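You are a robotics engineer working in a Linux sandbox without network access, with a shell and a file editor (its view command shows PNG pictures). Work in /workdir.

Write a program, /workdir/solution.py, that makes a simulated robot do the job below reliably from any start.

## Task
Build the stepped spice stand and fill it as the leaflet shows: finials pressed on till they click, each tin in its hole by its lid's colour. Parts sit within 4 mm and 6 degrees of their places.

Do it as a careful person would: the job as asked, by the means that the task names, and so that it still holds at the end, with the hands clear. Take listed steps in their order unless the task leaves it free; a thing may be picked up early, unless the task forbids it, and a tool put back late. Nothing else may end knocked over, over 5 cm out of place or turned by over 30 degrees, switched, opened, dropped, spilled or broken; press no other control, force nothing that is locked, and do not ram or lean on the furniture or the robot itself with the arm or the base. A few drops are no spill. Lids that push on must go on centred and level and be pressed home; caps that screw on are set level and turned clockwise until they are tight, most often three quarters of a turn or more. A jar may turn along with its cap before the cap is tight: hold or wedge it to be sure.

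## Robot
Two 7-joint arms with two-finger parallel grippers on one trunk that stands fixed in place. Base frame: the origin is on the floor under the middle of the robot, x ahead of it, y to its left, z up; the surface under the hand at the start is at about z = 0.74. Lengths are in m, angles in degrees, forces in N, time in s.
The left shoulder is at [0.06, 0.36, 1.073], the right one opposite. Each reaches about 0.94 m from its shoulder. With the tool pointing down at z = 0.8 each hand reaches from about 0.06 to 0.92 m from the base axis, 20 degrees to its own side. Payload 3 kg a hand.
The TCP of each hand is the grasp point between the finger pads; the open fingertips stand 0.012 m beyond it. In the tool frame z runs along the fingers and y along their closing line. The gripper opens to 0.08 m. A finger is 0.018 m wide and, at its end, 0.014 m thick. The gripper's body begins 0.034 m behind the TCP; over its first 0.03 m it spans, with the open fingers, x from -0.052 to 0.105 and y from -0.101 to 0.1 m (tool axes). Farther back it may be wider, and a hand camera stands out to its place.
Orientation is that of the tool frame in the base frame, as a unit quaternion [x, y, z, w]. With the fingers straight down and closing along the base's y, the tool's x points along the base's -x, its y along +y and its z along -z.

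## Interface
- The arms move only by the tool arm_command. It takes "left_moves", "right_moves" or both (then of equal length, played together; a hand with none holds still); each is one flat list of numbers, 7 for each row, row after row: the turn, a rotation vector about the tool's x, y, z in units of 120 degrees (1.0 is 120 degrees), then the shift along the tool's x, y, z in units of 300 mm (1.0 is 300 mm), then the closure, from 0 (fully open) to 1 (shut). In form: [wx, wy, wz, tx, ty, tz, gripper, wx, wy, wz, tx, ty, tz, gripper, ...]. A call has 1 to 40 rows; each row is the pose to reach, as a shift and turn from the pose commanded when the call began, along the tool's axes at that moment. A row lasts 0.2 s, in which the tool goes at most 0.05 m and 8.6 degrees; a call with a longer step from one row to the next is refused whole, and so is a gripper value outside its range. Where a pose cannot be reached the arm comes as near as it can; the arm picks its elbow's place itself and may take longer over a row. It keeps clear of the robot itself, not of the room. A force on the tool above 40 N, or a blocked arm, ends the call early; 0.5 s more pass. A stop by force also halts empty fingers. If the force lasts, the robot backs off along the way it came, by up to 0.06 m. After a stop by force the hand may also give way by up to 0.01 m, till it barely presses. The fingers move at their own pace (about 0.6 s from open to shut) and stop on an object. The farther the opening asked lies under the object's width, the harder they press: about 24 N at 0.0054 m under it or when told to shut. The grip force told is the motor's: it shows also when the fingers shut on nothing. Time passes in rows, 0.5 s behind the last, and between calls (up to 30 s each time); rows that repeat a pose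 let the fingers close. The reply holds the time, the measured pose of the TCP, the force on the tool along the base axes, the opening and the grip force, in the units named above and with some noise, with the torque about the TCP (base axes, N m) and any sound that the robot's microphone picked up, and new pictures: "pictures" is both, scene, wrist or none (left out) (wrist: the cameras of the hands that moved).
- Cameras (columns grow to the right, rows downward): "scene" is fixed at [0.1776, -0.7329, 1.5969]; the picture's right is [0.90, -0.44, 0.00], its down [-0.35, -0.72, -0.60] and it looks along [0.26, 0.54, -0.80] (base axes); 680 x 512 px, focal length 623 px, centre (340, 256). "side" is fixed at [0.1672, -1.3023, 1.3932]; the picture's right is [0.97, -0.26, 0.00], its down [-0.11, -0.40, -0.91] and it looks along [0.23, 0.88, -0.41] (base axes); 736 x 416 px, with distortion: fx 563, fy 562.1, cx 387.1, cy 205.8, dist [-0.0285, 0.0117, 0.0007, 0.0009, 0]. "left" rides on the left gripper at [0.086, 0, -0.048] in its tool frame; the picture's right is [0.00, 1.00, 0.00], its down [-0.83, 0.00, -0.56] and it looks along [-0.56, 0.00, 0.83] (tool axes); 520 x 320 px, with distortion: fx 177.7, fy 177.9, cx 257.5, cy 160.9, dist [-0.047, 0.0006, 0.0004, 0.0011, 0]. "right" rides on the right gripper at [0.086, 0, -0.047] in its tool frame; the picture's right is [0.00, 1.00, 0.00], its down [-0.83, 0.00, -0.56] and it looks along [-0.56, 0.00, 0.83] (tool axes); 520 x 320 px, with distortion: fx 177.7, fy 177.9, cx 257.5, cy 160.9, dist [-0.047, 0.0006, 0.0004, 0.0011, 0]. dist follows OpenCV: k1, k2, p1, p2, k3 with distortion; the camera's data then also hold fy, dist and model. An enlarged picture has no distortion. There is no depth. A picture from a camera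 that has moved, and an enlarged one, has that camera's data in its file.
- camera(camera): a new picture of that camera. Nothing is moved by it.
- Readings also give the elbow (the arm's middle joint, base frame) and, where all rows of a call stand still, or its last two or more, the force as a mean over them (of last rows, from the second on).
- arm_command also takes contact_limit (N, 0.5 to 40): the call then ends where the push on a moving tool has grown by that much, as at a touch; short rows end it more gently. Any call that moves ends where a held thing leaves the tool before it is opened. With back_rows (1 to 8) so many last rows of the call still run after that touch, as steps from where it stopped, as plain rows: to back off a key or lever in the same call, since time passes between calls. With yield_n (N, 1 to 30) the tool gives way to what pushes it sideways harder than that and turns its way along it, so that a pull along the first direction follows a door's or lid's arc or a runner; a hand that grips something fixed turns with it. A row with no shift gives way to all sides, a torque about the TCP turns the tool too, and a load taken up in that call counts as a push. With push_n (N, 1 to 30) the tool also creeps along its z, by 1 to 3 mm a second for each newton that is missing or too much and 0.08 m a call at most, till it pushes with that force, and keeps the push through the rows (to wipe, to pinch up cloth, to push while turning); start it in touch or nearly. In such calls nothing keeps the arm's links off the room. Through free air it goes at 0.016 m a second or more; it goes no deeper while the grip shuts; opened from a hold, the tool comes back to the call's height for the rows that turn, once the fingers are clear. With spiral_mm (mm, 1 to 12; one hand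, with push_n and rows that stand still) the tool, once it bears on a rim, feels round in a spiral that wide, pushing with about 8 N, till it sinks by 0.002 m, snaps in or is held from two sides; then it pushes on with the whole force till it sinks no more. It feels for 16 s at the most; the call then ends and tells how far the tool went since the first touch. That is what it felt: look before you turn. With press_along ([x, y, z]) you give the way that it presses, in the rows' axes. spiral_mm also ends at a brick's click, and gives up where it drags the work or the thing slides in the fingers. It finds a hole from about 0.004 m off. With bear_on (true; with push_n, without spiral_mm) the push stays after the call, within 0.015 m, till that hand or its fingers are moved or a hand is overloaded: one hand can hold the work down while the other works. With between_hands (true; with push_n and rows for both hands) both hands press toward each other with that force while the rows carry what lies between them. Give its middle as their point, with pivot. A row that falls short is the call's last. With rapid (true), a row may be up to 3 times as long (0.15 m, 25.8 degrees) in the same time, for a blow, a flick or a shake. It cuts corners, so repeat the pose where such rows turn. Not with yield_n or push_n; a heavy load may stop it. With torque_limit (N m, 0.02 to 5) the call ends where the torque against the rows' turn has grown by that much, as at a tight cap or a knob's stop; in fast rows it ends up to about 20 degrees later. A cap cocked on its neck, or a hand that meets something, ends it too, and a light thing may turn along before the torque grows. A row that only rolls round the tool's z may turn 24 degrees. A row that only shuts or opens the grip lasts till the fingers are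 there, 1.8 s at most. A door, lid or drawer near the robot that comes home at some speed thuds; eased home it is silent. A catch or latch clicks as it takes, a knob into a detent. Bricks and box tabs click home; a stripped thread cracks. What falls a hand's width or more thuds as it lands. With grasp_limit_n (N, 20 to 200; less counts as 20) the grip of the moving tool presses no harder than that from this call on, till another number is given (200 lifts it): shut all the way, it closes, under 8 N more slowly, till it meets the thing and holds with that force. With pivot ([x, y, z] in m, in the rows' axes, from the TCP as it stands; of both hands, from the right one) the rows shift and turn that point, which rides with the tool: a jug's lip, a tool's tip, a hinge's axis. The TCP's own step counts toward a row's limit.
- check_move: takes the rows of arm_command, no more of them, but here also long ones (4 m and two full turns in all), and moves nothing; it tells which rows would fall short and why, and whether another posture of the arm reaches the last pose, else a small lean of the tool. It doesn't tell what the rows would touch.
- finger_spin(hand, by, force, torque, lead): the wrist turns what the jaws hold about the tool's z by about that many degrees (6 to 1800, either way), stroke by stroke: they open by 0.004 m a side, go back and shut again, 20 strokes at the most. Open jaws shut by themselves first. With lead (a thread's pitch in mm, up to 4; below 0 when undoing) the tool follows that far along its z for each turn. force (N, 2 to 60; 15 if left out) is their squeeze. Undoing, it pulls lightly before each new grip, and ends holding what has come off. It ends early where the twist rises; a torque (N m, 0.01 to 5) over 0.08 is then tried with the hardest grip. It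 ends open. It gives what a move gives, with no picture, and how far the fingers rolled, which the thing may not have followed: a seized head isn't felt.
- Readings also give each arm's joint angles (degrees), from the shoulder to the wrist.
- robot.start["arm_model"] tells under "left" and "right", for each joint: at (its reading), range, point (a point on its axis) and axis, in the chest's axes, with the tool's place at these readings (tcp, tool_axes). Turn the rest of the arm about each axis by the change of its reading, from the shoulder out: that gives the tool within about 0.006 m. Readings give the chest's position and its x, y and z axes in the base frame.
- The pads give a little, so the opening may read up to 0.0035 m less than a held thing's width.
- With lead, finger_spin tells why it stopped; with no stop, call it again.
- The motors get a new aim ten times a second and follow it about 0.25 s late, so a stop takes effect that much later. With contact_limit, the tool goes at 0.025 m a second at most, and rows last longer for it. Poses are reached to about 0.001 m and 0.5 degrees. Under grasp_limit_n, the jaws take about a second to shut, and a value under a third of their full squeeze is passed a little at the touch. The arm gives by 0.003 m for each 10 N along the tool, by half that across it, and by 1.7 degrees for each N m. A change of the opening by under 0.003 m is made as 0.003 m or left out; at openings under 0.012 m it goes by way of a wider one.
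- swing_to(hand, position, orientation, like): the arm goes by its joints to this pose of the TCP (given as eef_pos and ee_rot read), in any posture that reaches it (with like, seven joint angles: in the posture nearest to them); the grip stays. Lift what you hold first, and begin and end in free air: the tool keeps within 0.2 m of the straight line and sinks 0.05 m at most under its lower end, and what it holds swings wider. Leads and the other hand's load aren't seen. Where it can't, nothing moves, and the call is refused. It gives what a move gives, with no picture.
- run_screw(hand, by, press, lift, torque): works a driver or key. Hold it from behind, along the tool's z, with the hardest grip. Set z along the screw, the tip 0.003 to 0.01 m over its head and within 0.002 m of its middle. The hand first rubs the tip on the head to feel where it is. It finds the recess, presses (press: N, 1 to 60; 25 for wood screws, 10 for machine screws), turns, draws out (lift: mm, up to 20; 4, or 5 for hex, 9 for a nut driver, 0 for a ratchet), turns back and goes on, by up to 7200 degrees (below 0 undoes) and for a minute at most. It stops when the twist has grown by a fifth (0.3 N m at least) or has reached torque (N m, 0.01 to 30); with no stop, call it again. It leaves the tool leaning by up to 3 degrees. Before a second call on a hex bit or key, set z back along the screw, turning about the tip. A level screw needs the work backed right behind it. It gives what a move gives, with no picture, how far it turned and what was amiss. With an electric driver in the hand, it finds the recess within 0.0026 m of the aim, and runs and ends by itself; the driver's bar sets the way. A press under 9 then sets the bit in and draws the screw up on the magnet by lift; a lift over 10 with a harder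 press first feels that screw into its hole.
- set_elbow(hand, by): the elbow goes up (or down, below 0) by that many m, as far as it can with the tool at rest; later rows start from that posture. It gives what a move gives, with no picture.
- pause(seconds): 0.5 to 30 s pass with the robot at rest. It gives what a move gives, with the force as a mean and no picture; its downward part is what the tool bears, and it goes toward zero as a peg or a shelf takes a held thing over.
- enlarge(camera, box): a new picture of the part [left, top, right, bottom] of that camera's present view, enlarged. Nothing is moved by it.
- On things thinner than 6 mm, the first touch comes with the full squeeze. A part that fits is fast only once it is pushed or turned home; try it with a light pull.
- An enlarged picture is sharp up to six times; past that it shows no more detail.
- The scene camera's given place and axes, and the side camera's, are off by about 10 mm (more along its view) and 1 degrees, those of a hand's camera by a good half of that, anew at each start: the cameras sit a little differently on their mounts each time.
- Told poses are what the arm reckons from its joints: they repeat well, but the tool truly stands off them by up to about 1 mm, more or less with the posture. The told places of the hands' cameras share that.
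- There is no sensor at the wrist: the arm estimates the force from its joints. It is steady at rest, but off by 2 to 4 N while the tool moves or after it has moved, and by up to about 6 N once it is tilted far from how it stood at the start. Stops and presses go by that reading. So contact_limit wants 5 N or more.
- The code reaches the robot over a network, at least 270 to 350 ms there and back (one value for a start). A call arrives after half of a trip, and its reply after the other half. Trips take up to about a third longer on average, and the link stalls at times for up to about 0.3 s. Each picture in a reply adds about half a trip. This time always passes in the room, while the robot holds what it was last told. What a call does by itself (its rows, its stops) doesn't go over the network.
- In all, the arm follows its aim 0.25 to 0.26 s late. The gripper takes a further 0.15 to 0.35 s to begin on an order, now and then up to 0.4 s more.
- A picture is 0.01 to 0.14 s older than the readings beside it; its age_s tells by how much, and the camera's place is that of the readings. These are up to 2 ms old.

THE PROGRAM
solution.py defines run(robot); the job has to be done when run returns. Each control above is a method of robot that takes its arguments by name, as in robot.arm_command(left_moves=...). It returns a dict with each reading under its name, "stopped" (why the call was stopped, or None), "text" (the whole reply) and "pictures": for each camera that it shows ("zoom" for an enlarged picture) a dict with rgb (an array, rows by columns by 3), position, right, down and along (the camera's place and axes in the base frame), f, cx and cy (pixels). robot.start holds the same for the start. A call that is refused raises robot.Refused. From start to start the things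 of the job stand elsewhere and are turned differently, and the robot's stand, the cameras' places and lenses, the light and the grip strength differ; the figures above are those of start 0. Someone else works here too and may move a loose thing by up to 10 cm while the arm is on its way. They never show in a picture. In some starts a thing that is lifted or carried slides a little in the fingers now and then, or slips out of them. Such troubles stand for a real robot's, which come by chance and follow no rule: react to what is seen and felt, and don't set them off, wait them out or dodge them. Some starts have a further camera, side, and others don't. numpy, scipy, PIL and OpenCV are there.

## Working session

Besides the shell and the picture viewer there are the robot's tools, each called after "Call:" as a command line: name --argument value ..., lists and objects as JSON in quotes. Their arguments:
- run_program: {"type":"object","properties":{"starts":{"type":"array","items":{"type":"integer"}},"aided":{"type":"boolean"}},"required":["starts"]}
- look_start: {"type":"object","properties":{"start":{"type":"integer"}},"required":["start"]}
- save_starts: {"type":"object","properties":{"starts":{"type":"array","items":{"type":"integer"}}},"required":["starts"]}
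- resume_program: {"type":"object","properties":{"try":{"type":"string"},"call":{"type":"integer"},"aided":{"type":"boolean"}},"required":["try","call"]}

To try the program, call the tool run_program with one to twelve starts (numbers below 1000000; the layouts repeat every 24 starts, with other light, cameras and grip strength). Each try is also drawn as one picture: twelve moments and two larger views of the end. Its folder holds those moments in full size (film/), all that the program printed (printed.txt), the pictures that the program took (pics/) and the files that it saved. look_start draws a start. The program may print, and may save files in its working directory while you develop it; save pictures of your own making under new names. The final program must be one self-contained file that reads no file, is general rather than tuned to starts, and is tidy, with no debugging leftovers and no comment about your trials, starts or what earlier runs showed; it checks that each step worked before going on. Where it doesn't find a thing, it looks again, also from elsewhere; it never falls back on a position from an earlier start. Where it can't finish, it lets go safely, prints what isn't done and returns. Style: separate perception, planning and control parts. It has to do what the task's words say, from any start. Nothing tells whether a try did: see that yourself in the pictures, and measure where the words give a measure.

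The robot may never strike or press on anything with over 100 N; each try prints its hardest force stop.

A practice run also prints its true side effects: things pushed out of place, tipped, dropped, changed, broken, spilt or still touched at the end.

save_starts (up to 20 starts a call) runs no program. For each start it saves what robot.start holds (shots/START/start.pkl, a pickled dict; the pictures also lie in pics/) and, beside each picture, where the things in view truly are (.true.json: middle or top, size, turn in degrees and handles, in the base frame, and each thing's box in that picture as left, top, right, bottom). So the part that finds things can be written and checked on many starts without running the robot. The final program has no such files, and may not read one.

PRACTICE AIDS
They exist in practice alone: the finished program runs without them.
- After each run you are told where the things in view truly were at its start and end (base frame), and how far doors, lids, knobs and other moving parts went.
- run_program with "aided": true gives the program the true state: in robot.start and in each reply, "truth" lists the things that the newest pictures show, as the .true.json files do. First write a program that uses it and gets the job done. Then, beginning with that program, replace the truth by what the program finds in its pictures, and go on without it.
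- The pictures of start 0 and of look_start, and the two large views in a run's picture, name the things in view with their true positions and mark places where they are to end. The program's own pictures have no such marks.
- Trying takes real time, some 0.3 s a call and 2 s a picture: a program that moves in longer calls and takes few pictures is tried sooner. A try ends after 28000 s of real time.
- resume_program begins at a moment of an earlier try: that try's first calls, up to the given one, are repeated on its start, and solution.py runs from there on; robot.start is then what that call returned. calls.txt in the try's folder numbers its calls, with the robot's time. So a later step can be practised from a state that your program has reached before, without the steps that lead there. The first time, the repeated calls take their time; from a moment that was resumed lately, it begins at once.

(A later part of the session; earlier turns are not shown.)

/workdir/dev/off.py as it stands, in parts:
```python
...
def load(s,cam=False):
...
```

```bash
cd /workdir/dev; cat src/60_job.py
```

```text
# ======================================================================================
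# The job
# ======================================================================================

def patch(middle, half_x, half_y, height=0.0):
    """Points that span a piece of the table."""
    return np.asarray(middle) + np.array(list(product((-half_x, 0, half_x), (-half_y, 0, half_y), (0, height))))


def close_ups(things, margin):
    """Sets of points for pictures of things of one shape: one set or, if they are long, one for each end."""
    shape = things[0].shape
    low, high = shape.low - margin, shape.high + margin
    spans = [(low[1], -0.04), (0.04, high[1])] if high[1] > 0.1 else [(low[1], high[1])]
    boxes = [list(product((low[0], high[0]), span, (low[2], high[2]))) for span in spans]
    return [np.vstack([transform(thing.pose, box) for thing in things]) for box in boxes]


class Job:
    ATTEMPTS = 8

    def __init__(self, robot):
        self.scene, self.seats = Scene(), []
        self.hands = {name: Hand(robot, name) for name in ("right", "left")}
        self.arms = [hand.arm for hand in self.hands.values()]
        self.out, self.tried = set(self.hands), []

    @property
    def plinth(self):
        return self.scene.stand[0]

    # ---------------------------------------------------------------- moving

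    def hand_for(self, point):
        """The hand on a point's side; near the middle, the one that is at work."""
        return max(self.hands.values(), key=lambda hand: bool(hand.load) + hand.arm.side * point[1] + 0.2 * (hand.name in self.out))

    def call_out(self, hand):
        """Let a hand have the table to itself."""
        for other in self.hands.values():
            if other is not hand:
                self.park(other)
        self.out.add(hand.name)

    def go(self, hand, pose):
        """Take a hand to a pose, clear of all known things and with the other hand out of the way."""
        self.call_out(hand)
        self.move(hand, pose)

    def move(self, hand, pose):
        apart = [hand.load.thing] if hand.load else []
        opening = max(hand.opening, hand.FULL_OPENING * (1 - hand.closure))
        hand.travel(Clearance(self.scene, *apart).route(hand.arm, hand.pose, pose, opening, hand.load))

    def park(self, hand):
        if hand.name in self.out:
            self.move(hand, hand.arm.parked)
            self.out.remove(hand.name)

    def look_from(self, hand, camera, heading, tilt, *patches):
        self.go(hand, hand.stance_to_see(np.asarray(camera), heading, tilt))
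        return [hand.look(points) for points in patches]

    # ---------------------------------------------------------------- looking round

    def find_plinth(self):
        hand = self.hands["right"]
        for x, y in ((0.42, -0.12), (0.5, 0.1), (0.5, -0.3), (0.32, 0.0)):
            middle = np.array([x + 0.1, y, MAT_Z])
            views = self.look_from(hand, (x, y, 1.22), 0, 18, patch(middle, 0.28, 0.42))
            self.scene.find(PLINTH, TopView(views, middle[:2], (0.28, 0.35)), blur=6 * MM)
            if self.scene.things:
                self.scene.stand = self.scene.things[:1]
                return views
        raise Trouble("no plinth in sight")

    def circle_plinth(self, hand):
        """Views of the plinth from all round and from far to the hand's side, to calibrate its camera by."""
        middle, side, views = place_of(self.plinth.pose), hand.arm.side, []
        for heading, tilt, slant in ((20, 10, 15), (-50, 28, 0), (-110, 0, 28), (-170, 22, 8)):
            camera = middle + 0.29 * (UP - np.tan(np.radians(slant)) * turn(z=side * heading)[:3, 0])
            views += self.look_from(hand, camera, side * heading, tilt, patch(middle + (0.02, 0, 0), 0.1, 0.17, 0.02))
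        for y in (0.15, 0.37):
            patches = [patch(middle + (x, side * (0.1 + y / 2), 0), 0.14, 0.22, 0.08) for x in (-0.02, 0.2)]
            views += self.look_from(hand, middle + (0.02, side * y, 0.38), 0, 18, *patches)
        return views

    def calibrate(self, hand, views, spread):
        """Find the camera's true mount, and which way round the plinth stands."""
        fit([Group([self.plinth], spread)], views, [], 12 * MM, hand.eye)
        _, plinth = self.scene.weigh(self.plinth, views, MM)
        self.plinth.pose = plinth.pose
        if credit(self.plinth, views, []) < LIKELY:
            raise Trouble(f"the {hand.name} camera doesn't show the plinth clearly")

    def survey(self):
        """Find all things, calibrate both cameras and read the leaflet."""
        scene, right, left = self.scene, self.hands["right"], self.hands["left"]
        views = self.find_plinth()
        views += self.circle_plinth(right)
        self.calibrate(right, views, (15, 15, 0.3, 0.05, 0.05, 3))
        self.read_order(right)
        views += self.circle_plinth(left)
        self.calibrate(left, [view for view in views if view.eye is left.eye], (0.5, 0.5, 0.1, 0.05, 0.05, 0.3))
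        middle, half = self.plinth.middle[:2] + (0.08, -0.04), (0.3, 0.56)
        scene.mat = find_mat(views, middle, half)
        high = [view for view in views if place_of(view.pose)[2] > 1.1]
        self.find_missing(high, TopView(high, middle, half, scene.loose(LEAFLET)))
        for hand in self.hands.values():
            groups = [Group([thing], scene.looseness(thing)) for thing in scene.things]
            fit(groups, [view for view in views if view.eye is hand.eye], [], 1.5 * MM, hand.eye)

    def read_order(self, hand):
        """Find the leaflet behind the plinth and take the places of the tins from it."""
        middle, views = place_of(self.plinth.pose), []
        for y in (-0.16, -0.03, -0.3, 0.12):
            views += self.look_from(hand, middle + (0.12, y, 0.36), 0, 8, patch(middle + (0.35, y, 0), 0.07, 0.24, 0.08))
            if len(views) > 1:
                self.scene.find(LEAFLET, TopView(views, middle[:2] + (0.35, -0.1), (0.12, 0.42)))
                for colours in filter(None, (read_leaflet(leaflet, views) for leaflet in self.scene.loose(LEAFLET))):
                    self.seats = stand_seats(colours)
                    return
        raise Trouble("the leaflet can't be read")

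    def find_missing(self, views, top):
        for shape in self.scene.KIT:
            self.scene.find(shape, top)
        self.scene.name_tins(views)

    def inspect(self, spot):
        """Look at the things round a point from three sides, and bring the scene up to date there."""
        hand, middle, views = self.hand_for(spot), np.array([*spot[:2], MAT_Z]), []
        for x, y in ((-0.1, -0.09), (0.02, 0.0), (-0.1, 0.09)):
            views += self.look_from(hand, middle + (x, y, 0.38), 0, 18, patch(middle, 0.17, 0.2, 0.06))
        top = TopView(views, middle[:2], (0.19, 0.22), [hand.load.thing] if hand.load else [])
        self.scene.review(top)
        self.find_missing(views, top)
        return views

    def search(self, near):
        """Look round a point, and then all over the table for as long as a part is missing."""
        self.inspect(near)
        zones = [place_of(self.plinth.pose) + (x, y, 0) for x in (-0.03, 0.22) for y in (-0.5, -0.24, 0.02, 0.28, 0.5)]
        for zone in sorted(zones, key=lambda zone: norm(zone[:2] - near[:2])):
            if any(map(self.scene.missing, self.scene.PARTS)):
                self.inspect(zone)

    # ---------------------------------------------------------------- handling

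    def take(self, plan):
        """Look at a thing from close by, and grip it."""
        hand, thing, grip = self.hands[plan.arm.name], plan.thing, plan.grip
        self.tried.append((plan.arm, grip))
        back = max(0.0, thing.corners[:, 2].max() - plan.take[2, 3]) + 30 * MM
        hand.closure = 1 - grip.wide / hand.FULL_OPENING
        self.go(hand, backed_off(plan.take, thing, back))
        held_as, place = inverse(thing.pose) @ plan.take, thing.middle
        views = [hand.look(points) for points in close_ups([thing], 22 * MM)]
        if self.scene.settle(thing, views, 3 * MM) < LIKELY:
            self.scene.things.remove(thing)
            raise Trouble(f"the {thing.name} isn't where it was", place)
        if thing.shape is TIN and not self.scene.confirm_colour(thing, views):
            raise Trouble(f"the tin has a {thing.colour} lid", place)
        tool = thing.pose @ held_as
        if hand.creep([backed_off(tool, thing, back - 8 * MM), tool], 5 * MM, 10)["stopped"]:
            if pose_gap(hand.pose, tool)[0] > 4 * MM:
                raise Trouble(f"the fingers met something on their way to the {thing.name}", place)
            tool = hand.pose
        if not hand.grip(Load(thing, inverse(tool) @ thing.pose, grip.width, thing.pose)):
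            hand.set_opening(grip.wide)
            raise Trouble(f"the fingers missed the {thing.name}", place)
        return hand

    def sight(self, hand, seat, blur):
        """Measure in the same pictures how the hand holds its part and where the stand is."""
        thing, scene = hand.load.thing, self.scene
        guides = [guide.thing for guide, _ in seat.guides]
        goal = Thing(thing.shape, nearest_alike(seat.goal(self.plinth), thing.shape, thing.pose))
        views = [hand.look(points) for points in close_ups([thing, goal], 20 * MM)]
        if scene.fit_held(thing, views[-1].tool, views, blur) < 0.45:
            raise Trouble(f"the {thing.name} isn't in the fingers as it was", thing.middle)
        hand.load.pose = inverse(views[-1].tool) @ thing.pose
        fit([Group(scene.stand, (2, 2, 0.3, 0.05, 0.05, 0.5))], views, scene.things, blur)
        if guides:
            fit([Group([guide], (0.5, 0.5, 0.1, 0.2, 0.2, 0.2)) for guide in guides], views, scene.things, 0.7 * MM)
        support, count = edge_support(scene.stand, views, scene.things)
        if support < 0.4 and count > 30:
            raise Trouble("the stand isn't where it was", self.plinth.middle)

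    def insert(self, hand, seat, leave):
        """Line the held part up over its place and lower it home, feeling for the hole if it misses."""
        def tool_at(height):
            goal = nearest_alike(seat.goal(self.plinth), seat.shape, leave @ hand.load.pose)
            return shift(z=height) @ goal @ inverse(hand.load.pose)

        def height():
            return hand.load.thing.pose[2, 3] - seat.goal(self.plinth)[2, 3]

        rest = (leave @ hand.load.pose)[2, 3] - seat.goal(self.plinth)[2, 3]
        rest = rest if rest > 1.5 * MM and seat.fall else 0.0
        overview = 90 * MM if seat.shape is RISER else seat.entry + 25 * MM
        self.go(hand, tool_at(overview))
        for _ in range(3):
            self.sight(hand, seat, 3 * MM)
            hand.travel([tool_at(seat.entry + 5 * MM)], 15 * MM)
            self.sight(hand, seat, MM)
            end = tool_at(rest or -5 * MM)
            hand.creep([tool_at(seat.entry + 2 * MM), end], 2.5 * MM, 7)
            if height() > rest + 4 * MM:
                hand.feel_in()
                if rest + 4 * MM < height() < seat.entry - 3 * MM:
                    hand.creep([shift(z=end[2, 3] - hand.pose[2, 3]) @ hand.pose], 2.5 * MM, 10)
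            if height() < rest + 4 * MM:
                return
            hand.travel([shift(z=overview - height()) @ hand.pose], 15 * MM)
        raise Trouble(f"the {seat.name} doesn't go into its place", hand.load.thing.middle)

    def press(self, hand, finial):
        """Press a finial that stands on its pin with the shut fingertips, till it clicks."""
        hand.closure = 1.0
        tips = shift(z=FINIAL_HEIGHT * MM + FINGERTIPS) @ FINGERS_DOWN
        _, touch = best_stance(Clearance(self.scene, finial), hand.arm, frame(place_of(finial.pose)), FINIAL, tips, 0.0)
        for force in (20, 30):
            self.go(hand, shift(z=12 * MM) @ touch)
            hand.set_opening(0.0)
            hand.creep([shift(z=-22 * MM) @ touch], 1.5 * MM, force)
            if hand.clicked:
                break
        hand.closure = 0.7
        hand.travel([shift(z=20 * MM) @ touch], 15 * MM)

    def set_down(self, hand, leave):
        """Lower the held thing till it stands, let go of it, and check that it stays."""
        self.go(hand, shift(z=20 * MM) @ leave)
        hand.creep([shift(z=-10 * MM) @ leave], 2.5 * MM, 7)
        load = self.let_go(hand)
        views = [hand.look(points) for points in close_ups([load.thing], 22 * MM)]
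        if self.scene.settle(load.thing, views, 3 * MM) < LIKELY and hand.grip(replace(load, clings=True)):
            raise Trouble(f"the {load.thing.name} came along on a finger", load.thing.middle)

    def let_go(self, hand):
        """Open the fingers a little and lift them clear. Returns what they held."""
        load, hand.load = hand.load, None
        hand.set_opening(load.width + 2 * RELEASE_GAP)
        rise = max(0.0, load.thing.corners[:, 2].max() - hand.pose[2, 3]) + 35 * MM
        clear = backed_off(hand.aim.pose, load.thing, rise)
        if load.clings:  # strip it off the finger, against what it stands on
            hand.creep([shift(z=-16 * MM) @ hand.aim.pose], 2 * MM, 20)
        hand.travel([clear], 15 * MM)
        return load

    def roll(self, plan):
        """Roll a thing away from what it lies against, and look where it has come to rest."""
        hand = self.hands[plan.arm.name]
        hand.closure = 1.0
        self.go(hand, shift(z=20 * MM) @ plan.take)
        hand.set_opening(0.0)
        hand.creep([shift(z=-6 * MM) @ plan.take], 1.5 * MM, 5)
        stroke = plan.leave @ inverse(plan.take)
        hand.follow(hand.arm.way(hand.aim.pose, stroke @ hand.aim.pose, 4 * MM, 2), push_n=5)
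        hand.travel([shift(z=40 * MM) @ plan.leave], 10 * MM)
        self.search(plan.thing.middle)

    def seated(self, hand, seat, thing):
        """Check from above that a part sits in its place."""
        scene = self.scene
        thing.pose = nearest_alike(seat.goal(self.plinth), seat.shape, thing.pose)
        views = [hand.look(points) for points in close_ups([thing], 22 * MM)]
        groups = [Group(scene.stand, (1, 1, 0.3, 0.05, 0.05, 0.3)), Group([thing], (1, 1, 0.7, 0.5, 0.5, 0.5))]
        fit(groups, views, scene.things, 1.5 * MM)
        return credit(thing, views, scene.things) > 0.45 and seat.holds(thing, self.plinth)

    # ---------------------------------------------------------------- the steps

    def qualms(self, arm, grip):
        """What speaks against an arm and a grip: that the arm is parked, or that they were tried for this seat."""
        return 1.0 * (arm.name not in self.out) + sum(0.3 + 0.4 * (used is grip) for by, used in self.tried if by is arm)

    def planner(self, thing):
        return Planner(self.scene, self.arms, thing, self.qualms)

    def rehearse(self, plan):
        """Have the robot check a plan's moves. If they would fall short, the arm shuns the stance that is to blame."""
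        hand, corners = self.hands[plan.arm.name], []
        self.call_out(hand)
        for stance in (plan.take, plan.leave):
            corners += [shift(z=rise * MM) @ stance for rise in (80, 0, 80)]
            if not hand.reaches(corners + [hand.arm.at_ease]):
                hand.arm.shunned.append(stance)
                return False
        return True

    def best_plan(self, seat, kind):
        """The best plan of a kind for any loose part that suits a seat, among those that the arms can carry out."""
        planners = [self.planner(thing) for thing in self.candidates(seat)]
        for _ in range(10):
            plan = cheapest(map(kind, planners))
            if plan is None or self.rehearse(plan):
                return plan
        return None

    def candidates(self, seat):
        return [thing for thing in self.scene.loose(seat.shape) if thing.colour == seat.colour]

    def rearrange(self, seat):
        """Make a part for a seat easier to take: move it to a free spot or, failing that, roll it clear."""
        if plan := self.best_plan(seat, lambda planner: planner.detour(seat)):
            self.set_down(self.take(plan), plan.leave)
        elif plan := self.best_plan(seat, Planner.roll):
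            self.roll(plan)
        else:
            raise Trouble(f"no way to take the {seat.name}", self.candidates(seat)[0].middle)

    def plan_for(self, seat):
        """A transfer of a loose part straight to its seat; if there is none yet, the part is rearranged first."""
        for _ in range(4):
            if plan := self.best_plan(seat, lambda planner: planner.to_seat(seat)):
                return plan
            if self.candidates(seat):
                self.rearrange(seat)
        raise Trouble(f"no way to bring the {seat.name} to its place", self.plinth.middle)

    def carry_to(self, seat):
        """Bring a loose part to its seat. Returns the hand and the part."""
        plan = self.plan_for(seat)
        hand = self.take(plan)
        hand.clicked = False
        for _ in range(2):
            self.insert(hand, seat, plan.leave)
            load = self.let_go(hand)
            if self.seated(hand, seat, plan.thing):
                return hand, plan.thing
            if not hand.grip(replace(load, clings=True)):  # it may have come along on a finger
                break
        raise Trouble(f"the {seat.name} doesn't sit in its place", plan.thing.middle)

    def bring(self, seat):
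        there = [thing for thing in self.candidates(seat) if seat.holds(thing, self.plinth)]
        hand, thing = (self.hand_for(there[0].middle), there[0]) if there else self.carry_to(seat)
        if seat.shape is FINIAL and (there or not hand.clicked):
            self.press(hand, thing)
            if not self.seated(hand, seat, thing):
                raise Trouble(f"the {seat.name} came off its pin", thing.middle)
            if not hand.clicked:
                print(f"{seat.name}: pressed hard, but no click was heard")
        seat.thing = thing
        self.scene.stand.append(thing)

    def put_away(self, hand):
        """Set the held thing on a free spot or, if there is none, where it was taken from."""
        load, planner = hand.load, self.planner(hand.load.thing)
        hold, opening = inverse(load.pose), load.width + 2 * RELEASE_GAP
        stances = (best_stance(planner.clearance, hand.arm, spot, load.thing.shape, hold, opening)
                   for spot in planner.free_spots(0))
        self.set_down(hand, next((tool for cost, tool in stances if cost < np.inf), load.origin @ hold))

    def empty_hands(self):
        """Put away what a hand still holds, and forget where a thing is that has slipped out."""
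        for hand in self.hands.values():
            if hand.load and hand.opening < hand.load.width - 6 * MM:
                self.scene.things.remove(hand.load.thing)
                hand.load = None
            if hand.load:
                self.put_away(hand)

    def fill(self, seat):
        """Bring a part to its seat; after any trouble, empty the hands, look round and begin again."""
        self.tried, place = [], None
        for arm in self.arms:
            arm.shunned.clear()
        for _ in range(self.ATTEMPTS):
            try:
                self.empty_hands()
                if place is not None:
                    self.search(place)
                if not self.candidates(seat):
                    self.search(self.plinth.middle)
                if self.candidates(seat):
                    self.bring(seat)
                return
            except Trouble as trouble:
                print(f"{seat.name}: {trouble}")
                place = trouble.place

    def check_tins(self):
        """Look at the stand once more, and count the seats as empty that don't show their tins."""
        scene, views = self.scene, self.inspect(self.plinth.middle)
        for seat in self.seats:
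            if seat.shape is TIN and (tin := seat.thing):
                if scene.settle(tin, views, 1.5 * MM) < LIKELY or not seat.holds(tin, self.plinth):
                    print(f"{seat.name}: not seen in its hole")
                    scene.stand.remove(tin)
                    scene.things.remove(tin)
                    seat.thing = None

    def build(self):
        """Take the steps in the leaflet's order. Only a part that carries others ends the job if it fails."""
        self.survey()
        if any(map(self.scene.missing, self.scene.PARTS)):
            self.search(self.plinth.middle + (0.05, 0.3, 0))
        for _ in range(2):
            for seat in self.seats:
                if seat.thing is None:
                    self.fill(seat)
                if seat.thing is None and seat.shape not in (FINIAL, TIN):
                    return
            self.check_tins()
            if all(seat.thing for seat in self.seats):
                return

    def withdraw(self):
        """Let go of everything and take both hands away from the stand."""
        for _ in range(self.ATTEMPTS):
            try:
                self.empty_hands()
                for hand in self.hands.values():
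                    self.park(hand)
                return
            except Trouble as trouble:
                print(f"while withdrawing: {trouble}")

    def run(self):
        try:
            self.build()
        except Trouble as trouble:
            print(f"giving up: {trouble}")
        self.withdraw()
        undone = [seat.name for seat in self.seats if seat.thing is None] if self.seats else ["the whole stand"]
        print("not done: " + ", ".join(undone) if undone else "the stand is built and filled")


def run(robot):
    Job(robot).run()
```

```bash
cd /workdir/dev; cat /tmp/k.py; echo ------; cat e8.py; echo -----; cat trace.py; echo ----; cat resume.py; cat build.sh; cat sub.py
```

```text
import pickle,re,numpy as np,collections,sys
sys.path.insert(0,'/tmp');from lib import *
R=[r for r in pickle.load(open('../runs/026_start0/res.pkl','rb')) if r]
arm=Arm('left',(0,0,1.073))
def wrist(arm,pose):
    z=pose[:3,2];hub=place_of(pose)-0.207*z-arm.shoulder;f=unit(hub*(1,1,0))
    for _ in range(3):
        u=unit(f-(f@z)*z);w=hub-0.088*u;r=norm(w);out=unit(w*(1,1,0))
        slope=np.arcsin(w[2]/r)-np.arccos(np.clip((0.3928**2+r*r-0.3266**2)/(2*0.3928*r),-1,1))-np.radians(12.1)
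        f=np.cos(slope)*out+np.sin(slope)*UP
    n=np.sin(slope)*out-np.cos(slope)*UP
    q7=wrap(bearing([-pose[:3,0]@u,-np.cross(-z,u)@pose[:3,0]])+45*arm.side)
    return r*1e3,np.degrees(np.arctan2(z@np.cross(f,n),z@n)),angle_between(f,z),q7
if __name__=='__main__':
  print(wrist(arm,R[0][0][0]),arm.winding(R[0][0][0]))
  C=collections.defaultdict(list);ok=[]
  for P,m,b,t in R:
    if 'short' in t:
        k,why=re.search(r'\(row (\d+): ([^;(]*)',t).groups();k=int(k);p=P[k]
        C[why].append((*wrist(arm,p),arm.winding(p)))
    else: ok+=[wrist(arm,p) for p in P]
  np.set_printoptions(suppress=True,linewidth=200)
  for w,v in sorted(C.items(),key=lambda x:-len(x[1])):
    v=np.array(v)
    if len(v)>4: print(w,len(v));print(np.percentile(v,[10,50,90],axis=0).round())
  print('ok');print(np.percentile(ok,[0,1,5,50,95,99,100],axis=0).round())
------

def bend(arm,pose):
    z=pose[:3,2];w=place_of(pose)-0.207*z-arm.shoulder
    w=w-0.088*unit(w-(w@z)*z);r=norm(w)
    out=unit(w*(1,1,0));slope=np.arcsin(w[2]/r)-np.arccos(np.clip((0.3928**2+r*r-0.3266**2)/(2*0.3928*r),-1,1))-np.radians(12.1)
    f=np.cos(slope)*out+np.sin(slope)*UP;n=np.sin(slope)*out-np.cos(slope)*UP
    return np.degrees(np.arcsin(z@n)),angle_between(f,z)
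def run(robot):
    j=Job(robot);rng=np.random.default_rng(1);res=[]
    h=j.hands['left'];arm=h.arm
    j.park(j.hands['right']);h.travel([tool_pose((.42,-.05,.95),-90)])
    while len(res)<700:
        a=tool_pose((rng.uniform(.22,.72),rng.uniform(-.3,.5),.778),rng.uniform(-180,180),-45)
        b=tool_pose(place_of(a)+(rng.uniform(-.12,.12),rng.uniform(-.12,.12),.04),rng.uniform(-180,180),-45)
        c=tool_pose(place_of(b)+(0,0,.04),rng.uniform(-180,180),0);e=tool_pose((.42,-.1,.95),-90,0)
        if max(map(arm.effort,(a,b,c)))>2.5: continue
        up=lambda p,z:shift(z=z-p[2,3])@p
        P=[h.pose];marks=[]
        for k in (up(a,.86),a,up(a,.86),up(b,.86),b,up(b,.87),c,e):
            P+=arm.way(P[-1],k,.15,28);marks.append(len(P)-1)
        if len(P)>41: continue
        rows=[];last=np.zeros(3)
        for p in P[1:]:
            s=inverse(h.pose)@p;v=turn_vector(s);last=min((v,v-360*unit(v)),key=lambda x:norm(x-last));rows+=[float(n) for n in (*last/120,*place_of(s)/.3,0)]
        try: d=robot.check_move(left_moves=rows)
        except robot.Refused as x: print(x);res.append(None);continue
        res.append((P,marks,[bend(arm,p) for p in P],d['text']))
    pickle.dump(res,open('res.pkl','wb'))
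-----


# ---- development trace (not part of the final file) ----
import pickle, time, traceback, os
np.set_printoptions(precision=2,suppress=True,linewidth=200)
_log=open('trace.txt','w');_T=[0.0];_N=[0,0];_J=[None]
def say(*a): print(f'{_T[0]:6.1f} c{_N[0]}',*a,file=_log,flush=True)
def tw(T): return np.r_[place_of(T)*1e3,turn_vector(T)]
class Spy:
    def __init__(s,r): s.r=r;s.start=r.start;s.Refused=r.Refused
    def __getattr__(s,n):
        def f(**k):
            d=getattr(s.r,n)(**k);_N[0]+=1;_T[0]=d.get('t',_T[0])
            if n=='check_move':
                if 'short' in d['text']: say('   check',d['text'][-200:])
            elif n!='enlarge':
                a=k.get('hand') or('left' if 'left_moves' in k else 'right');m=k.get(a+'_moves',[0]*7)
                extra=[l for l in d['text'].splitlines() if not l.startswith(("t:","left_","right_","chest")) and "joints allow" not in l]
                say('  ',n[:3],a[0],len(m)//7,(np.array(m[-4:-1])*300).round(1),{x:y for x,y in k.items() if 'moves' not in x} or '','->',np.array(d.get(a+'_eef_pos',[0]))*1e3,'F',d.get(a+'_wrist_force'),'w',d.get(a+'_gripper_width'),d.get(a+'_grip_force'),'q',[round(x) for x in d.get(a+'_joint angles',[])],*[l.replace('the force on the tool changed by as much as was asked','LIM').split('; the commanded')[0] for l in extra])
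            return d
        return f
SH={s.name:s for s in(PLINTH,SIDE,RISER,RAIL,FINIAL,TIN,LEAFLET)}
_V=[]
def snap(tag,views=None):
    """save the newest view with the present beliefs"""
    j=_J[0];os.makedirs('dbg',exist_ok=True)
    for v in views or _V[-1:]:
        _N[1]+=1
        pickle.dump(dict(jpg=cv2.imencode('.png',v.rgb)[1],f=v.focal,c=v.centre,tool=v.tool,mount=v.eye.mount,cor=v.eye.correction,opening=v.opening,things=[(t.shape.name,t.pose,t.colour,t in j.scene.stand) for t in j.scene.things],eyes={n:(h.eye.mount,h.eye.correction) for n,h in j.hands.items()},out=j.out,mat=j.scene.mat and (j.scene.mat.shape.boxes,j.scene.mat.pose)),open(f'dbg/{_N[1]:03d}_{tag}.pkl','wb'))
def hook(cls,name,after=None,before=None):
    f=getattr(cls,name)
    def g(s,*a,**k):
        b=before(s,*a) if before else None
        try: r=f(s,*a,**k)
        except Trouble as e:
            if not hasattr(e,'told'): e.told=1;say('TROUBLE',name,e);snap('trouble')
            raise
        if after: after(s,r,b,*a)
        return r
    setattr(cls,name,g)
def _look(s,v,b,*a): v.opening=s.opening;_V.append(v);del _V[:-30]
hook(Hand,'look',_look)
def _survey(s,r,b):
    say('SURVEY',{sh.name:s.scene.missing(sh) for sh in s.scene.KIT if s.scene.missing(sh)},*[tw(h.eye.correction) for h in s.hands.values()],'cpu',round(time.process_time()));snap('survey',_V)
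hook(Job,'survey',_survey)
def _off(s,seat,t):
    g=seat.goal(s.plinth);return tw(inverse(g)@nearest_alike(t.pose,t.shape,g))
def _last(t): return _V[-2:] if t.shape.high[1]>.1 else _V[-1:]
def _sight(s,r,b,hand,seat,*a):
    t=hand.load.thing;g=seat.goal(s.plinth)
    say('sight',seat.name,'slid',tw(hand.load.pose@inverse(b[0])),'stand',tw(inverse(b[1])@s.plinth.pose)[[0,1,2,5]],'goal',tw(inverse(b[2])@g)[[0,1,2,5]],'off',_off(s,seat,t),'cr',round(credit(t,_last(t),s.scene.things),2),round(edge_support(s.scene.stand,_last(t),s.scene.things)[0],2),f'#{_N[1]+1}');snap('sight',_last(t))
hook(Job,'sight',_sight,lambda s,h,seat,*a:(h.load.pose,s.plinth.pose,seat.goal(s.plinth)))
def _take(s,r,b,plan,*a):
    t=plan.thing;say('TOOK',t.name,'moved',tw(inverse(b)@t.pose),'cr',round(credit(t,_last(t),s.scene.things),2),tin_tint(t,_V[-1:],s.scene.things) if t.shape is TIN else '',f'#{_N[1]+1}');snap('take',_last(t))
hook(Job,'take',_take,lambda s,p,*a:(say('TAKE',p.thing.name,p.arm.name,round(p.cost,1),place_of(p.grip.pose)*1e3,'at',p.thing.middle*1e3,'lean',round(lean_of(p.thing.pose)),*[round(heading_of(x@FINGERS_DOWN)) for x in(p.take,p.leave)]),p.thing.pose)[1])
def _seated(s,r,b,hand,seat,t):
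    say('SEATED',seat.name,r,_off(s,seat,t),round(credit(t,_last(t),s.scene.things),2),f'#{_N[1]+1}','cpu',round(time.process_time()));snap('seated',_last(t))
hook(Job,'seated',_seated)
_S=[None]
hook(Job,'insert',lambda s,r,b,hand,seat,*a:say('INSERTED',seat.name,_off(s,seat,hand.load.thing)),lambda s,h,seat,*a:_S.__setitem__(0,seat))
hook(Hand,'feel_in',lambda h,r,b,*a:say('FELT',_S[0].name,b,'->',_off(_J[0],_S[0],h.load.thing)),lambda h,*a:_off(_J[0],_S[0],h.load.thing))
def _insp(s,r,b,spot):
    say('INSPECT',np.array(spot[:2]),'gone',[t.name for t in b if t not in s.scene.things],'new',[(t.name,(t.middle*1e3).round().tolist(),round(lean_of(t.pose))) for t in s.scene.things if t not in b],'missing',{sh.name:s.scene.missing(sh) for sh in s.scene.KIT if s.scene.missing(sh)},f'#{_N[1]+1}');snap('inspect',_V[-3:])
hook(Job,'inspect',_insp,lambda s,*a:list(s.scene.things))
hook(Job,'press',lambda s,r,b,h,*a:say('PRESSED',h.clicked));hook(Job,'bring');hook(Job,'rehearse',lambda s,r,b,p:r or say('SHUNNED',p.thing.name,p.arm.name,len(p.arm.shunned),tw(p.take),tw(p.leave)));hook(Hand,'untangle',lambda h,*a:say('UNTANGLED',tw(h.pose)));hook(Job,'check_tins',lambda s,*a:say('CHECK',np.array([credit(x.thing,_V[-3:],s.scene.things) for x in s.seats[9:] if x.thing]),np.array([norm(_off(s,x,x.thing)[:3]) for x in s.seats[9:] if x.thing]).round(1)));hook(Job,'roll',lambda s,r,b,p:say('ROLLED',p.thing.name,p.arm.name,tw(p.take),tw(p.leave)[:3]));hook(Job,'set_down',lambda s,*a:say('SETDOWN'))
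def run(robot):
    j=_J[0]=Job(Spy(robot))
    try: j.run()
    except Exception as e: say(traceback.format_exc());print('EXC',repr(e))
    say('END',sum(s.thing is not None for s in j.seats));print('seated',sum(s.thing is not None for s in j.seats),'t',_T[0],'cpu',round(time.process_time()))
----


def restore(robot,run,i,extra=()):
    """a Job in the state of dbg picture i of a run"""
    import glob
    d=pickle.load(open(glob.glob(f'/workdir/runs/{run}/dbg/{i:03d}_*')[0],'rb'));st=int(run.split('start')[1].split('_')[0])
    s0=pickle.load(open(f'/workdir/shots/{st}/start.pkl','rb'));sp=Spy(robot);sp.start=s0;j=_J[0]=Job(sp)
    now=sp.pause(seconds=.5)
    for n,h in j.hands.items():
        h.read(now);h.aim=Aim(h.pose);h.closure=1-h.opening/.08
        if 'eyes' in d: h.eye.mount,h.eye.correction=d['eyes'][n]
        elif np.allclose(h.eye.mount,d['mount'],atol=1e-6): h.eye.correction=d['cor']
    j.out={n for n,h in j.hands.items() if abs(h.pose[1,3])<.5 or h.pose[2,3]<1.05}
    S=j.scene;S.things=[Thing(SH[n],p,c) for n,p,c,_ in d['things']];S.stand=[t for t in S.things if t.shape is PLINTH]
    S.mat=Thing(Shape('mat','mat',180,boxes=d['mat'][0]/MM),d['mat'][1]);j.seats=stand_seats(list(LIDS))
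    for seat in j.seats:
        for t in S.loose(seat.shape):
            if norm(place_of(t.pose)-place_of(j.plinth.pose@seat.pose))<.004: seat.thing=t;S.stand.append(t)
    return j
#!/bin/sh
# build.sh [extra files]: dev build with trace; build.sh final: clean build
cd /workdir/dev
if [ "$1" = final ]; then cat src/*.py > ../solution.py; else cat src/*.py trace.py "$@" > ../solution.py; fi
python3 -m py_compile ../solution.py && wc -l ../solution.py
def sub(f,a,b,n=1):
    f=f if '/' in f or f.endswith('.py') else __import__('glob').glob(f'/workdir/dev/src/{f}*')[0]
    s=open(f).read();assert a in s,(f,a);open(f,'w').write(s.replace(a,b,n))
def cut(f,a,b,new):
    """replace from a up to (not including) b"""
    f=f if '/' in f or f.endswith('.py') else __import__('glob').glob(f'/workdir/dev/src/{f}*')[0]
    s=open(f).read();i=s.index(a);j=s.index(b,i) if b else len(s);open(f,'w').write(s[:i]+new+s[j:])
```

```bash
cd /workdir/dev; python3 -c "
import pickle,numpy as np
np.set_printoptions(precision=4,suppress=True)
s=pickle.load(open('/workdir/shots/29/start.pkl','rb'))
m=s['arm_model']
for k,v in m.items():
    print(k)
    if isinstance(v,dict):
        for kk,vv in v.items(): print(' ',kk,vv)
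    else: print(v)
print(s['chest position'],s['left_elbow'],s['left_eef_pos'])
"; cat src/20_vision.py
```

```text
left
  at [5.4, -1.97, 4.31, 128.79, 0.21, 53.16, 9.59]
  range [[-164.0, 164.0], [-99.0, 99.0], [-164.0, 164.0], [6.0, 174.0], [-164.0, 164.0], [-33.0, 179.0], [-209.0, 119.0]]
  point [[0.06, 0.36, 0.0], [0.06, 0.36, 0.0], [0.0492, 0.361, 0.3158], [0.1304, 0.3471, 0.3186], [0.4822, 0.2874, 0.1545], [0.4822, 0.2874, 0.1545], [0.569, 0.2727, 0.0476]]
  axis [[0.0, 0.0, -1.0], [0.0941, 0.9956, 0.0], [0.0343, -0.0032, -0.9994], [0.1686, 0.9857, 0.0026], [-0.7893, 0.1334, 0.5993], [0.1664, 0.9861, -0.0003], [-0.0002, 0.0004, 1.0]]
  slides [False, False, False, False, False, False, False]
  tcp [0.5691, 0.2727, -0.0524]
  tool_axes [[-1.0, -0.0001, -0.0002], [-0.0001, 1.0, -0.0004], [0.0002, -0.0004, -1.0]]
right
  at [5.56, -4.56, 2.63, 120.43, 0.19, 64.1, 8.11]
  range [[-164.0, 164.0], [-99.0, 99.0], [-164.0, 164.0], [6.0, 174.0], [-164.0, 164.0], [-33.0, 179.0], [-209.0, 119.0]]
  point [[0.06, -0.36, 0.0], [0.06, -0.36, 0.0], [0.035, -0.3624, 0.315], [0.1164, -0.3507, 0.3216], [0.494, -0.2967, 0.2282], [0.494, -0.2967, 0.2282], [0.5812, -0.2844, 0.1212]]
  axis [[0.0, 0.0, 1.0], [-0.0969, 0.9953, 0.0], [-0.0792, -0.0077, 0.9968], [-0.1424, 0.9898, -0.0037], [0.8908, 0.1265, -0.4364], [-0.141, 0.99, -0.0007], [0.0006, -0.0006, -1.0]]
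  slides [False, False, False, False, False, False, False]
  tcp [0.5813, -0.2844, 0.0212]
  tool_axes [[-1.0, 0.0002, -0.0006], [0.0002, 1.0, -0.0006], [0.0006, -0.0006, -1.0]]
[-0.0, 0.0, 1.0729] [0.13, 0.3471, 1.3921] [0.5692, 0.2728, 1.0207]

# ======================================================================================
# Perception: pictures, and fitting models to their edges
# ======================================================================================

def camera_pose(picture):
    axes = np.column_stack([picture["right"], picture["down"], picture["along"]])
    return frame(picture["position"], Rotation.from_matrix(axes).as_matrix())


def chroma(rgb):
    """Colour without brightness: the logarithms of red and of blue over green."""
    logs = np.log(np.asarray(rgb, np.float32) + 6)
    return np.stack([logs[..., 0] - logs[..., 1], logs[..., 2] - logs[..., 1]], axis=-1)


@dataclass(eq=False)
class Eye:
    """A hand's camera: its told mount, and how its true mount differs from that."""
    mount: np.ndarray
    correction: np.ndarray = field(default_factory=frame)


class View:
    """An enlarged picture from a hand's camera."""

    def __init__(self, picture, eye, opening):
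        self.rgb, self.eye = picture["rgb"], eye
        self.focal, self.centre = picture["f"], np.array([picture["cx"], picture["cy"]]) - 0.5
        self.tool = camera_pose(picture) @ inverse(eye.mount)
        self.gripper = gripper(self.tool, opening, whole=False)

    @property
    def pose(self):
        return self.tool @ self.eye.mount @ self.eye.correction

    @cached_property
    def smooth(self):
        return cv2.GaussianBlur(self.rgb.astype(np.float32), (0, 0), 0.7)

    @cached_property
    def coarse(self):
        return cv2.GaussianBlur(self.smooth, (0, 0), self.focal / 400)

    @cached_property
    def slopes(self):
        return [cv2.Sobel(self.smooth, -1, dx, 1 - dx, ksize=3, scale=1 / 8) for dx in (1, 0)]

    @cached_property
    def grain(self):
        """The slope from which on a change of colour counts as an edge."""
        return max(2.0, 1.5 * float(np.median(np.hypot(*map(norm, self.slopes)))))

    def project(self, points):
        """Pixels and depths of points, and which of them fall into the picture."""
        local = transform(inverse(self.pose), points)
        depth = np.maximum(local[..., 2], 0.01)
        pixels = self.focal * local[..., :2] / depth[..., None] + self.centre
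        within = (pixels > 3).all(axis=-1) & (pixels < np.array(self.rgb.shape[1::-1]) - 4).all(axis=-1)
        return pixels, depth, within & (local[..., 2] > 0.01)

    def sees(self, points, thing, others):
        """Which of a thing's points are in the picture and not hidden by it, by others or by the hand."""
        seen, eye = self.project(points)[2], place_of(self.pose)
        blockers = [(thing, 0.3 * MM), (self.gripper, -1.5 * MM)] + [(other, 0.1 * MM) for other in others]
        sight = thing.middle - eye
        for rank, (blocker, shrink) in enumerate(blockers):
            offset = blocker.middle - eye
            miss = norm(offset - np.clip(offset @ sight / (sight @ sight), 0, 1) * sight)
            if seen.any() and miss < blocker.shape.radius + thing.shape.radius and (rank == 0 or blocker is not thing):
                seen[seen] = ~blocker.hides(points[seen], eye, shrink)
        return seen

    def mask(self, things):
        """The pixels that the hand and the things' boxes cover."""
        mask = np.zeros(self.rgb.shape[:2], np.uint8)
        for thing in [self.gripper, *things]:
            for box in thing.shape.boxes:
                corners = np.array(list(product(*(box.reshape(3, 2) + (-2 * MM, 2 * MM)))))
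                pixels = self.project(transform(thing.pose, corners))[0]
                cv2.fillConvexPoly(mask, cv2.convexHull(pixels.round().astype(np.int32)), 255)
        return mask

    @staticmethod
    def sample(image, pixels):
        grid = np.atleast_3d(pixels) if pixels.ndim == 3 else pixels[None]
        values = cv2.remap(image, grid.astype(np.float32), None, cv2.INTER_LINEAR, borderMode=cv2.BORDER_REPLICATE)
        return values if pixels.ndim == 3 else values[0]

    def edges_across(self, pixels, normals, reach):
        """Offsets and strengths (0 to 1) of the edges that cross each normal within `reach` pixels."""
        step = 0.5 if reach < 8 else 1.0
        offsets = step * np.arange(-int(reach / step) - 2, int(reach / step) + 3)
        ways = np.c_[-normals[:, 1], normals[:, 0]]
        line = pixels[:, None] + offsets[:, None] * normals[:, None]
        gx, gy = (sum(self.sample(slope, line + k * ways[:, None]) for k in (-1.5, 0, 1.5)) / 3 for slope in self.slopes)
        across = norm(gx * normals[:, 0, None, None] + gy * normals[:, 1, None, None])
        along = norm(gx * ways[:, 0, None, None] + gy * ways[:, 1, None, None])
        before, here, after = across[:, :-2], across[:, 1:-1], across[:, 2:]
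        peak = (here > before) & (here >= after)
        place = offsets[1:-1] + step * np.clip(0.5 * (before - after) / np.minimum(before - 2 * here + after, -1e-6), -1, 1)
        sharp = np.maximum(here - 1.5 * along[:, 1:-1], 0)
        strongest = cv2.dilate(here, np.ones((1, int(6 / step) + 1), np.uint8)) + 1e-6
        return place, peak * sharp ** 2 / (sharp ** 2 + self.grain ** 2) * np.minimum(2 * here / strongest, 1) ** 2


class Trace:
    """A thing's visible contour in one view, with the picture's edges near it."""

    def __init__(self, thing, view, others, blur):
        points, ways = thing.shape.contour(transform(inverse(thing.pose), place_of(view.pose)))
        points, ways = transform(thing.pose, points), ways @ thing.pose[:3, :3].T
        pixels, depth, _ = view.project(points)
        strides = (view.project(points + 0.1 * MM * ways)[0] - pixels) * thing.shape.step / (0.1 * MM)
        seen = view.sees(points, thing, others)
        self.view, self.points, self.count = view, points[seen], int(seen.sum())
        if self.count:
            self.normals = unit(strides[seen]) @ [[0, 1], [-1, 0]]
            self.weight = np.minimum(norm(strides[seen]) / 3, 1)
            self.blur = np.clip(blur * view.focal / depth[seen], 0.6, 30)
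            self.offsets, self.strengths = view.edges_across(pixels[seen], self.normals, 2.5 * self.blur.max())

    def rates(self):
        """How far each point moves along its normal, in pixels, for a metre along the base's axes."""
        pose = self.view.pose
        local = transform(inverse(pose), self.points)
        rates = np.c_[self.normals, -(self.normals * local[:, :2]).sum(axis=1) / local[:, 2]]
        return (rates * self.view.focal / local[:, 2:]) @ pose[:3, :3].T

    def jacobian(self, axes):
        """Pixel motion for a shift along and a turn (radians) about the given axes."""
        rates = self.rates()
        return np.c_[rates @ axes[:3, :3], np.cross(self.points - place_of(axes), rates) @ axes[:3, :3]]

    def pull(self, moved):
        """Where the nearby edges draw each point, and how firmly, once the points have moved so far."""
        share = self.strengths * np.exp(-0.5 * ((self.offsets - moved[:, None]) / self.blur[:, None]) ** 2)
        total = share.sum(axis=1) + 1e-9
        return (share * self.offsets).sum(axis=1) / total, self.weight * total / (total + 0.15) / (2 * self.blur) ** 2

    def matches(self):
        return (self.strengths * (np.abs(self.offsets) < np.maximum(self.blur, 1.2)[:, None])).max(axis=1)


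@dataclass
class Group:
    """Things that move as one in a fit, within `spread` (3 shifts in mm, 3 turns) along `axes`."""
    things: list
    spread: tuple
    axes: np.ndarray = None


def stiffness(spread):
    return 1 / np.r_[np.array(spread[:3]) * MM, np.radians(spread[3:])] ** 2


def small_motion(twist):
    return frame(twist[:3]) @ turn(*np.degrees(twist[3:]))


def fit(groups, views, others, blur, eye=None):
    """Move the groups, and with `eye` that camera's mount, till their contours lie on the pictures' edges.

    `blur` is about how far off they may be; it is narrowed step by step.
    """
    members = [thing for group in groups for thing in group.things]
    scene = members + [other for other in others if other not in members]
    axes = [frame(group.things[0].middle) if group.axes is None else group.axes for group in groups]
    springs = np.concatenate([stiffness(group.spread) for group in groups] + [stiffness((6, 6, 12, 1, 1, 1))])
    total = np.zeros(len(springs))
    for width in np.r_[np.geomspace(blur, 0.25 * MM, 2 + int(np.log(blur / (0.25 * MM)) / 0.55)), 0.2 * MM]:
        traces, rows = [], []
        for k, group in enumerate(groups):
            for thing, view in product(group.things, views):
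                trace = Trace(thing, view, scene, width)
                if trace.count:
                    row = np.zeros((trace.count, len(springs)))
                    row[:, 6 * k:6 * k + 6] = trace.jacobian(axes[k])
                    if view.eye is eye:
                        row[:, -6:] = -trace.jacobian(view.pose)
                    traces.append(trace)
                    rows.append(row)
        step = np.zeros(len(springs))
        for _ in range(5):
            matrix, vector = np.diag(springs), -springs * total
            for trace, row in zip(traces, rows):
                target, firmness = trace.pull(row @ step)
                matrix = matrix + row.T @ (row * firmness[:, None])
                vector = vector + row.T @ (target * firmness)
            step = np.linalg.solve(matrix, vector)
        total += step
        for k, group in enumerate(groups):
            motion = small_motion(step[6 * k:6 * k + 6])
            for thing in group.things:
                thing.pose = axes[k] @ motion @ inverse(axes[k]) @ thing.pose
            axes[k] = frame(place_of(axes[k] @ motion), axes[k][:3, :3])
        if eye:
            eye.correction = eye.correction @ small_motion(step[-6:])


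def edge_support(things, views, others, slack=0.6 * MM):
    """The share of the things' visible contour that lies on edges, and how many points that is."""
    traces = [trace for thing, view in product(things, views) if (trace := Trace(thing, view, others, slack)).count]
    count = sum(trace.weight.sum() for trace in traces)
    return sum(trace.weight @ trace.matches() for trace in traces) / max(count, 1e-9), count
```

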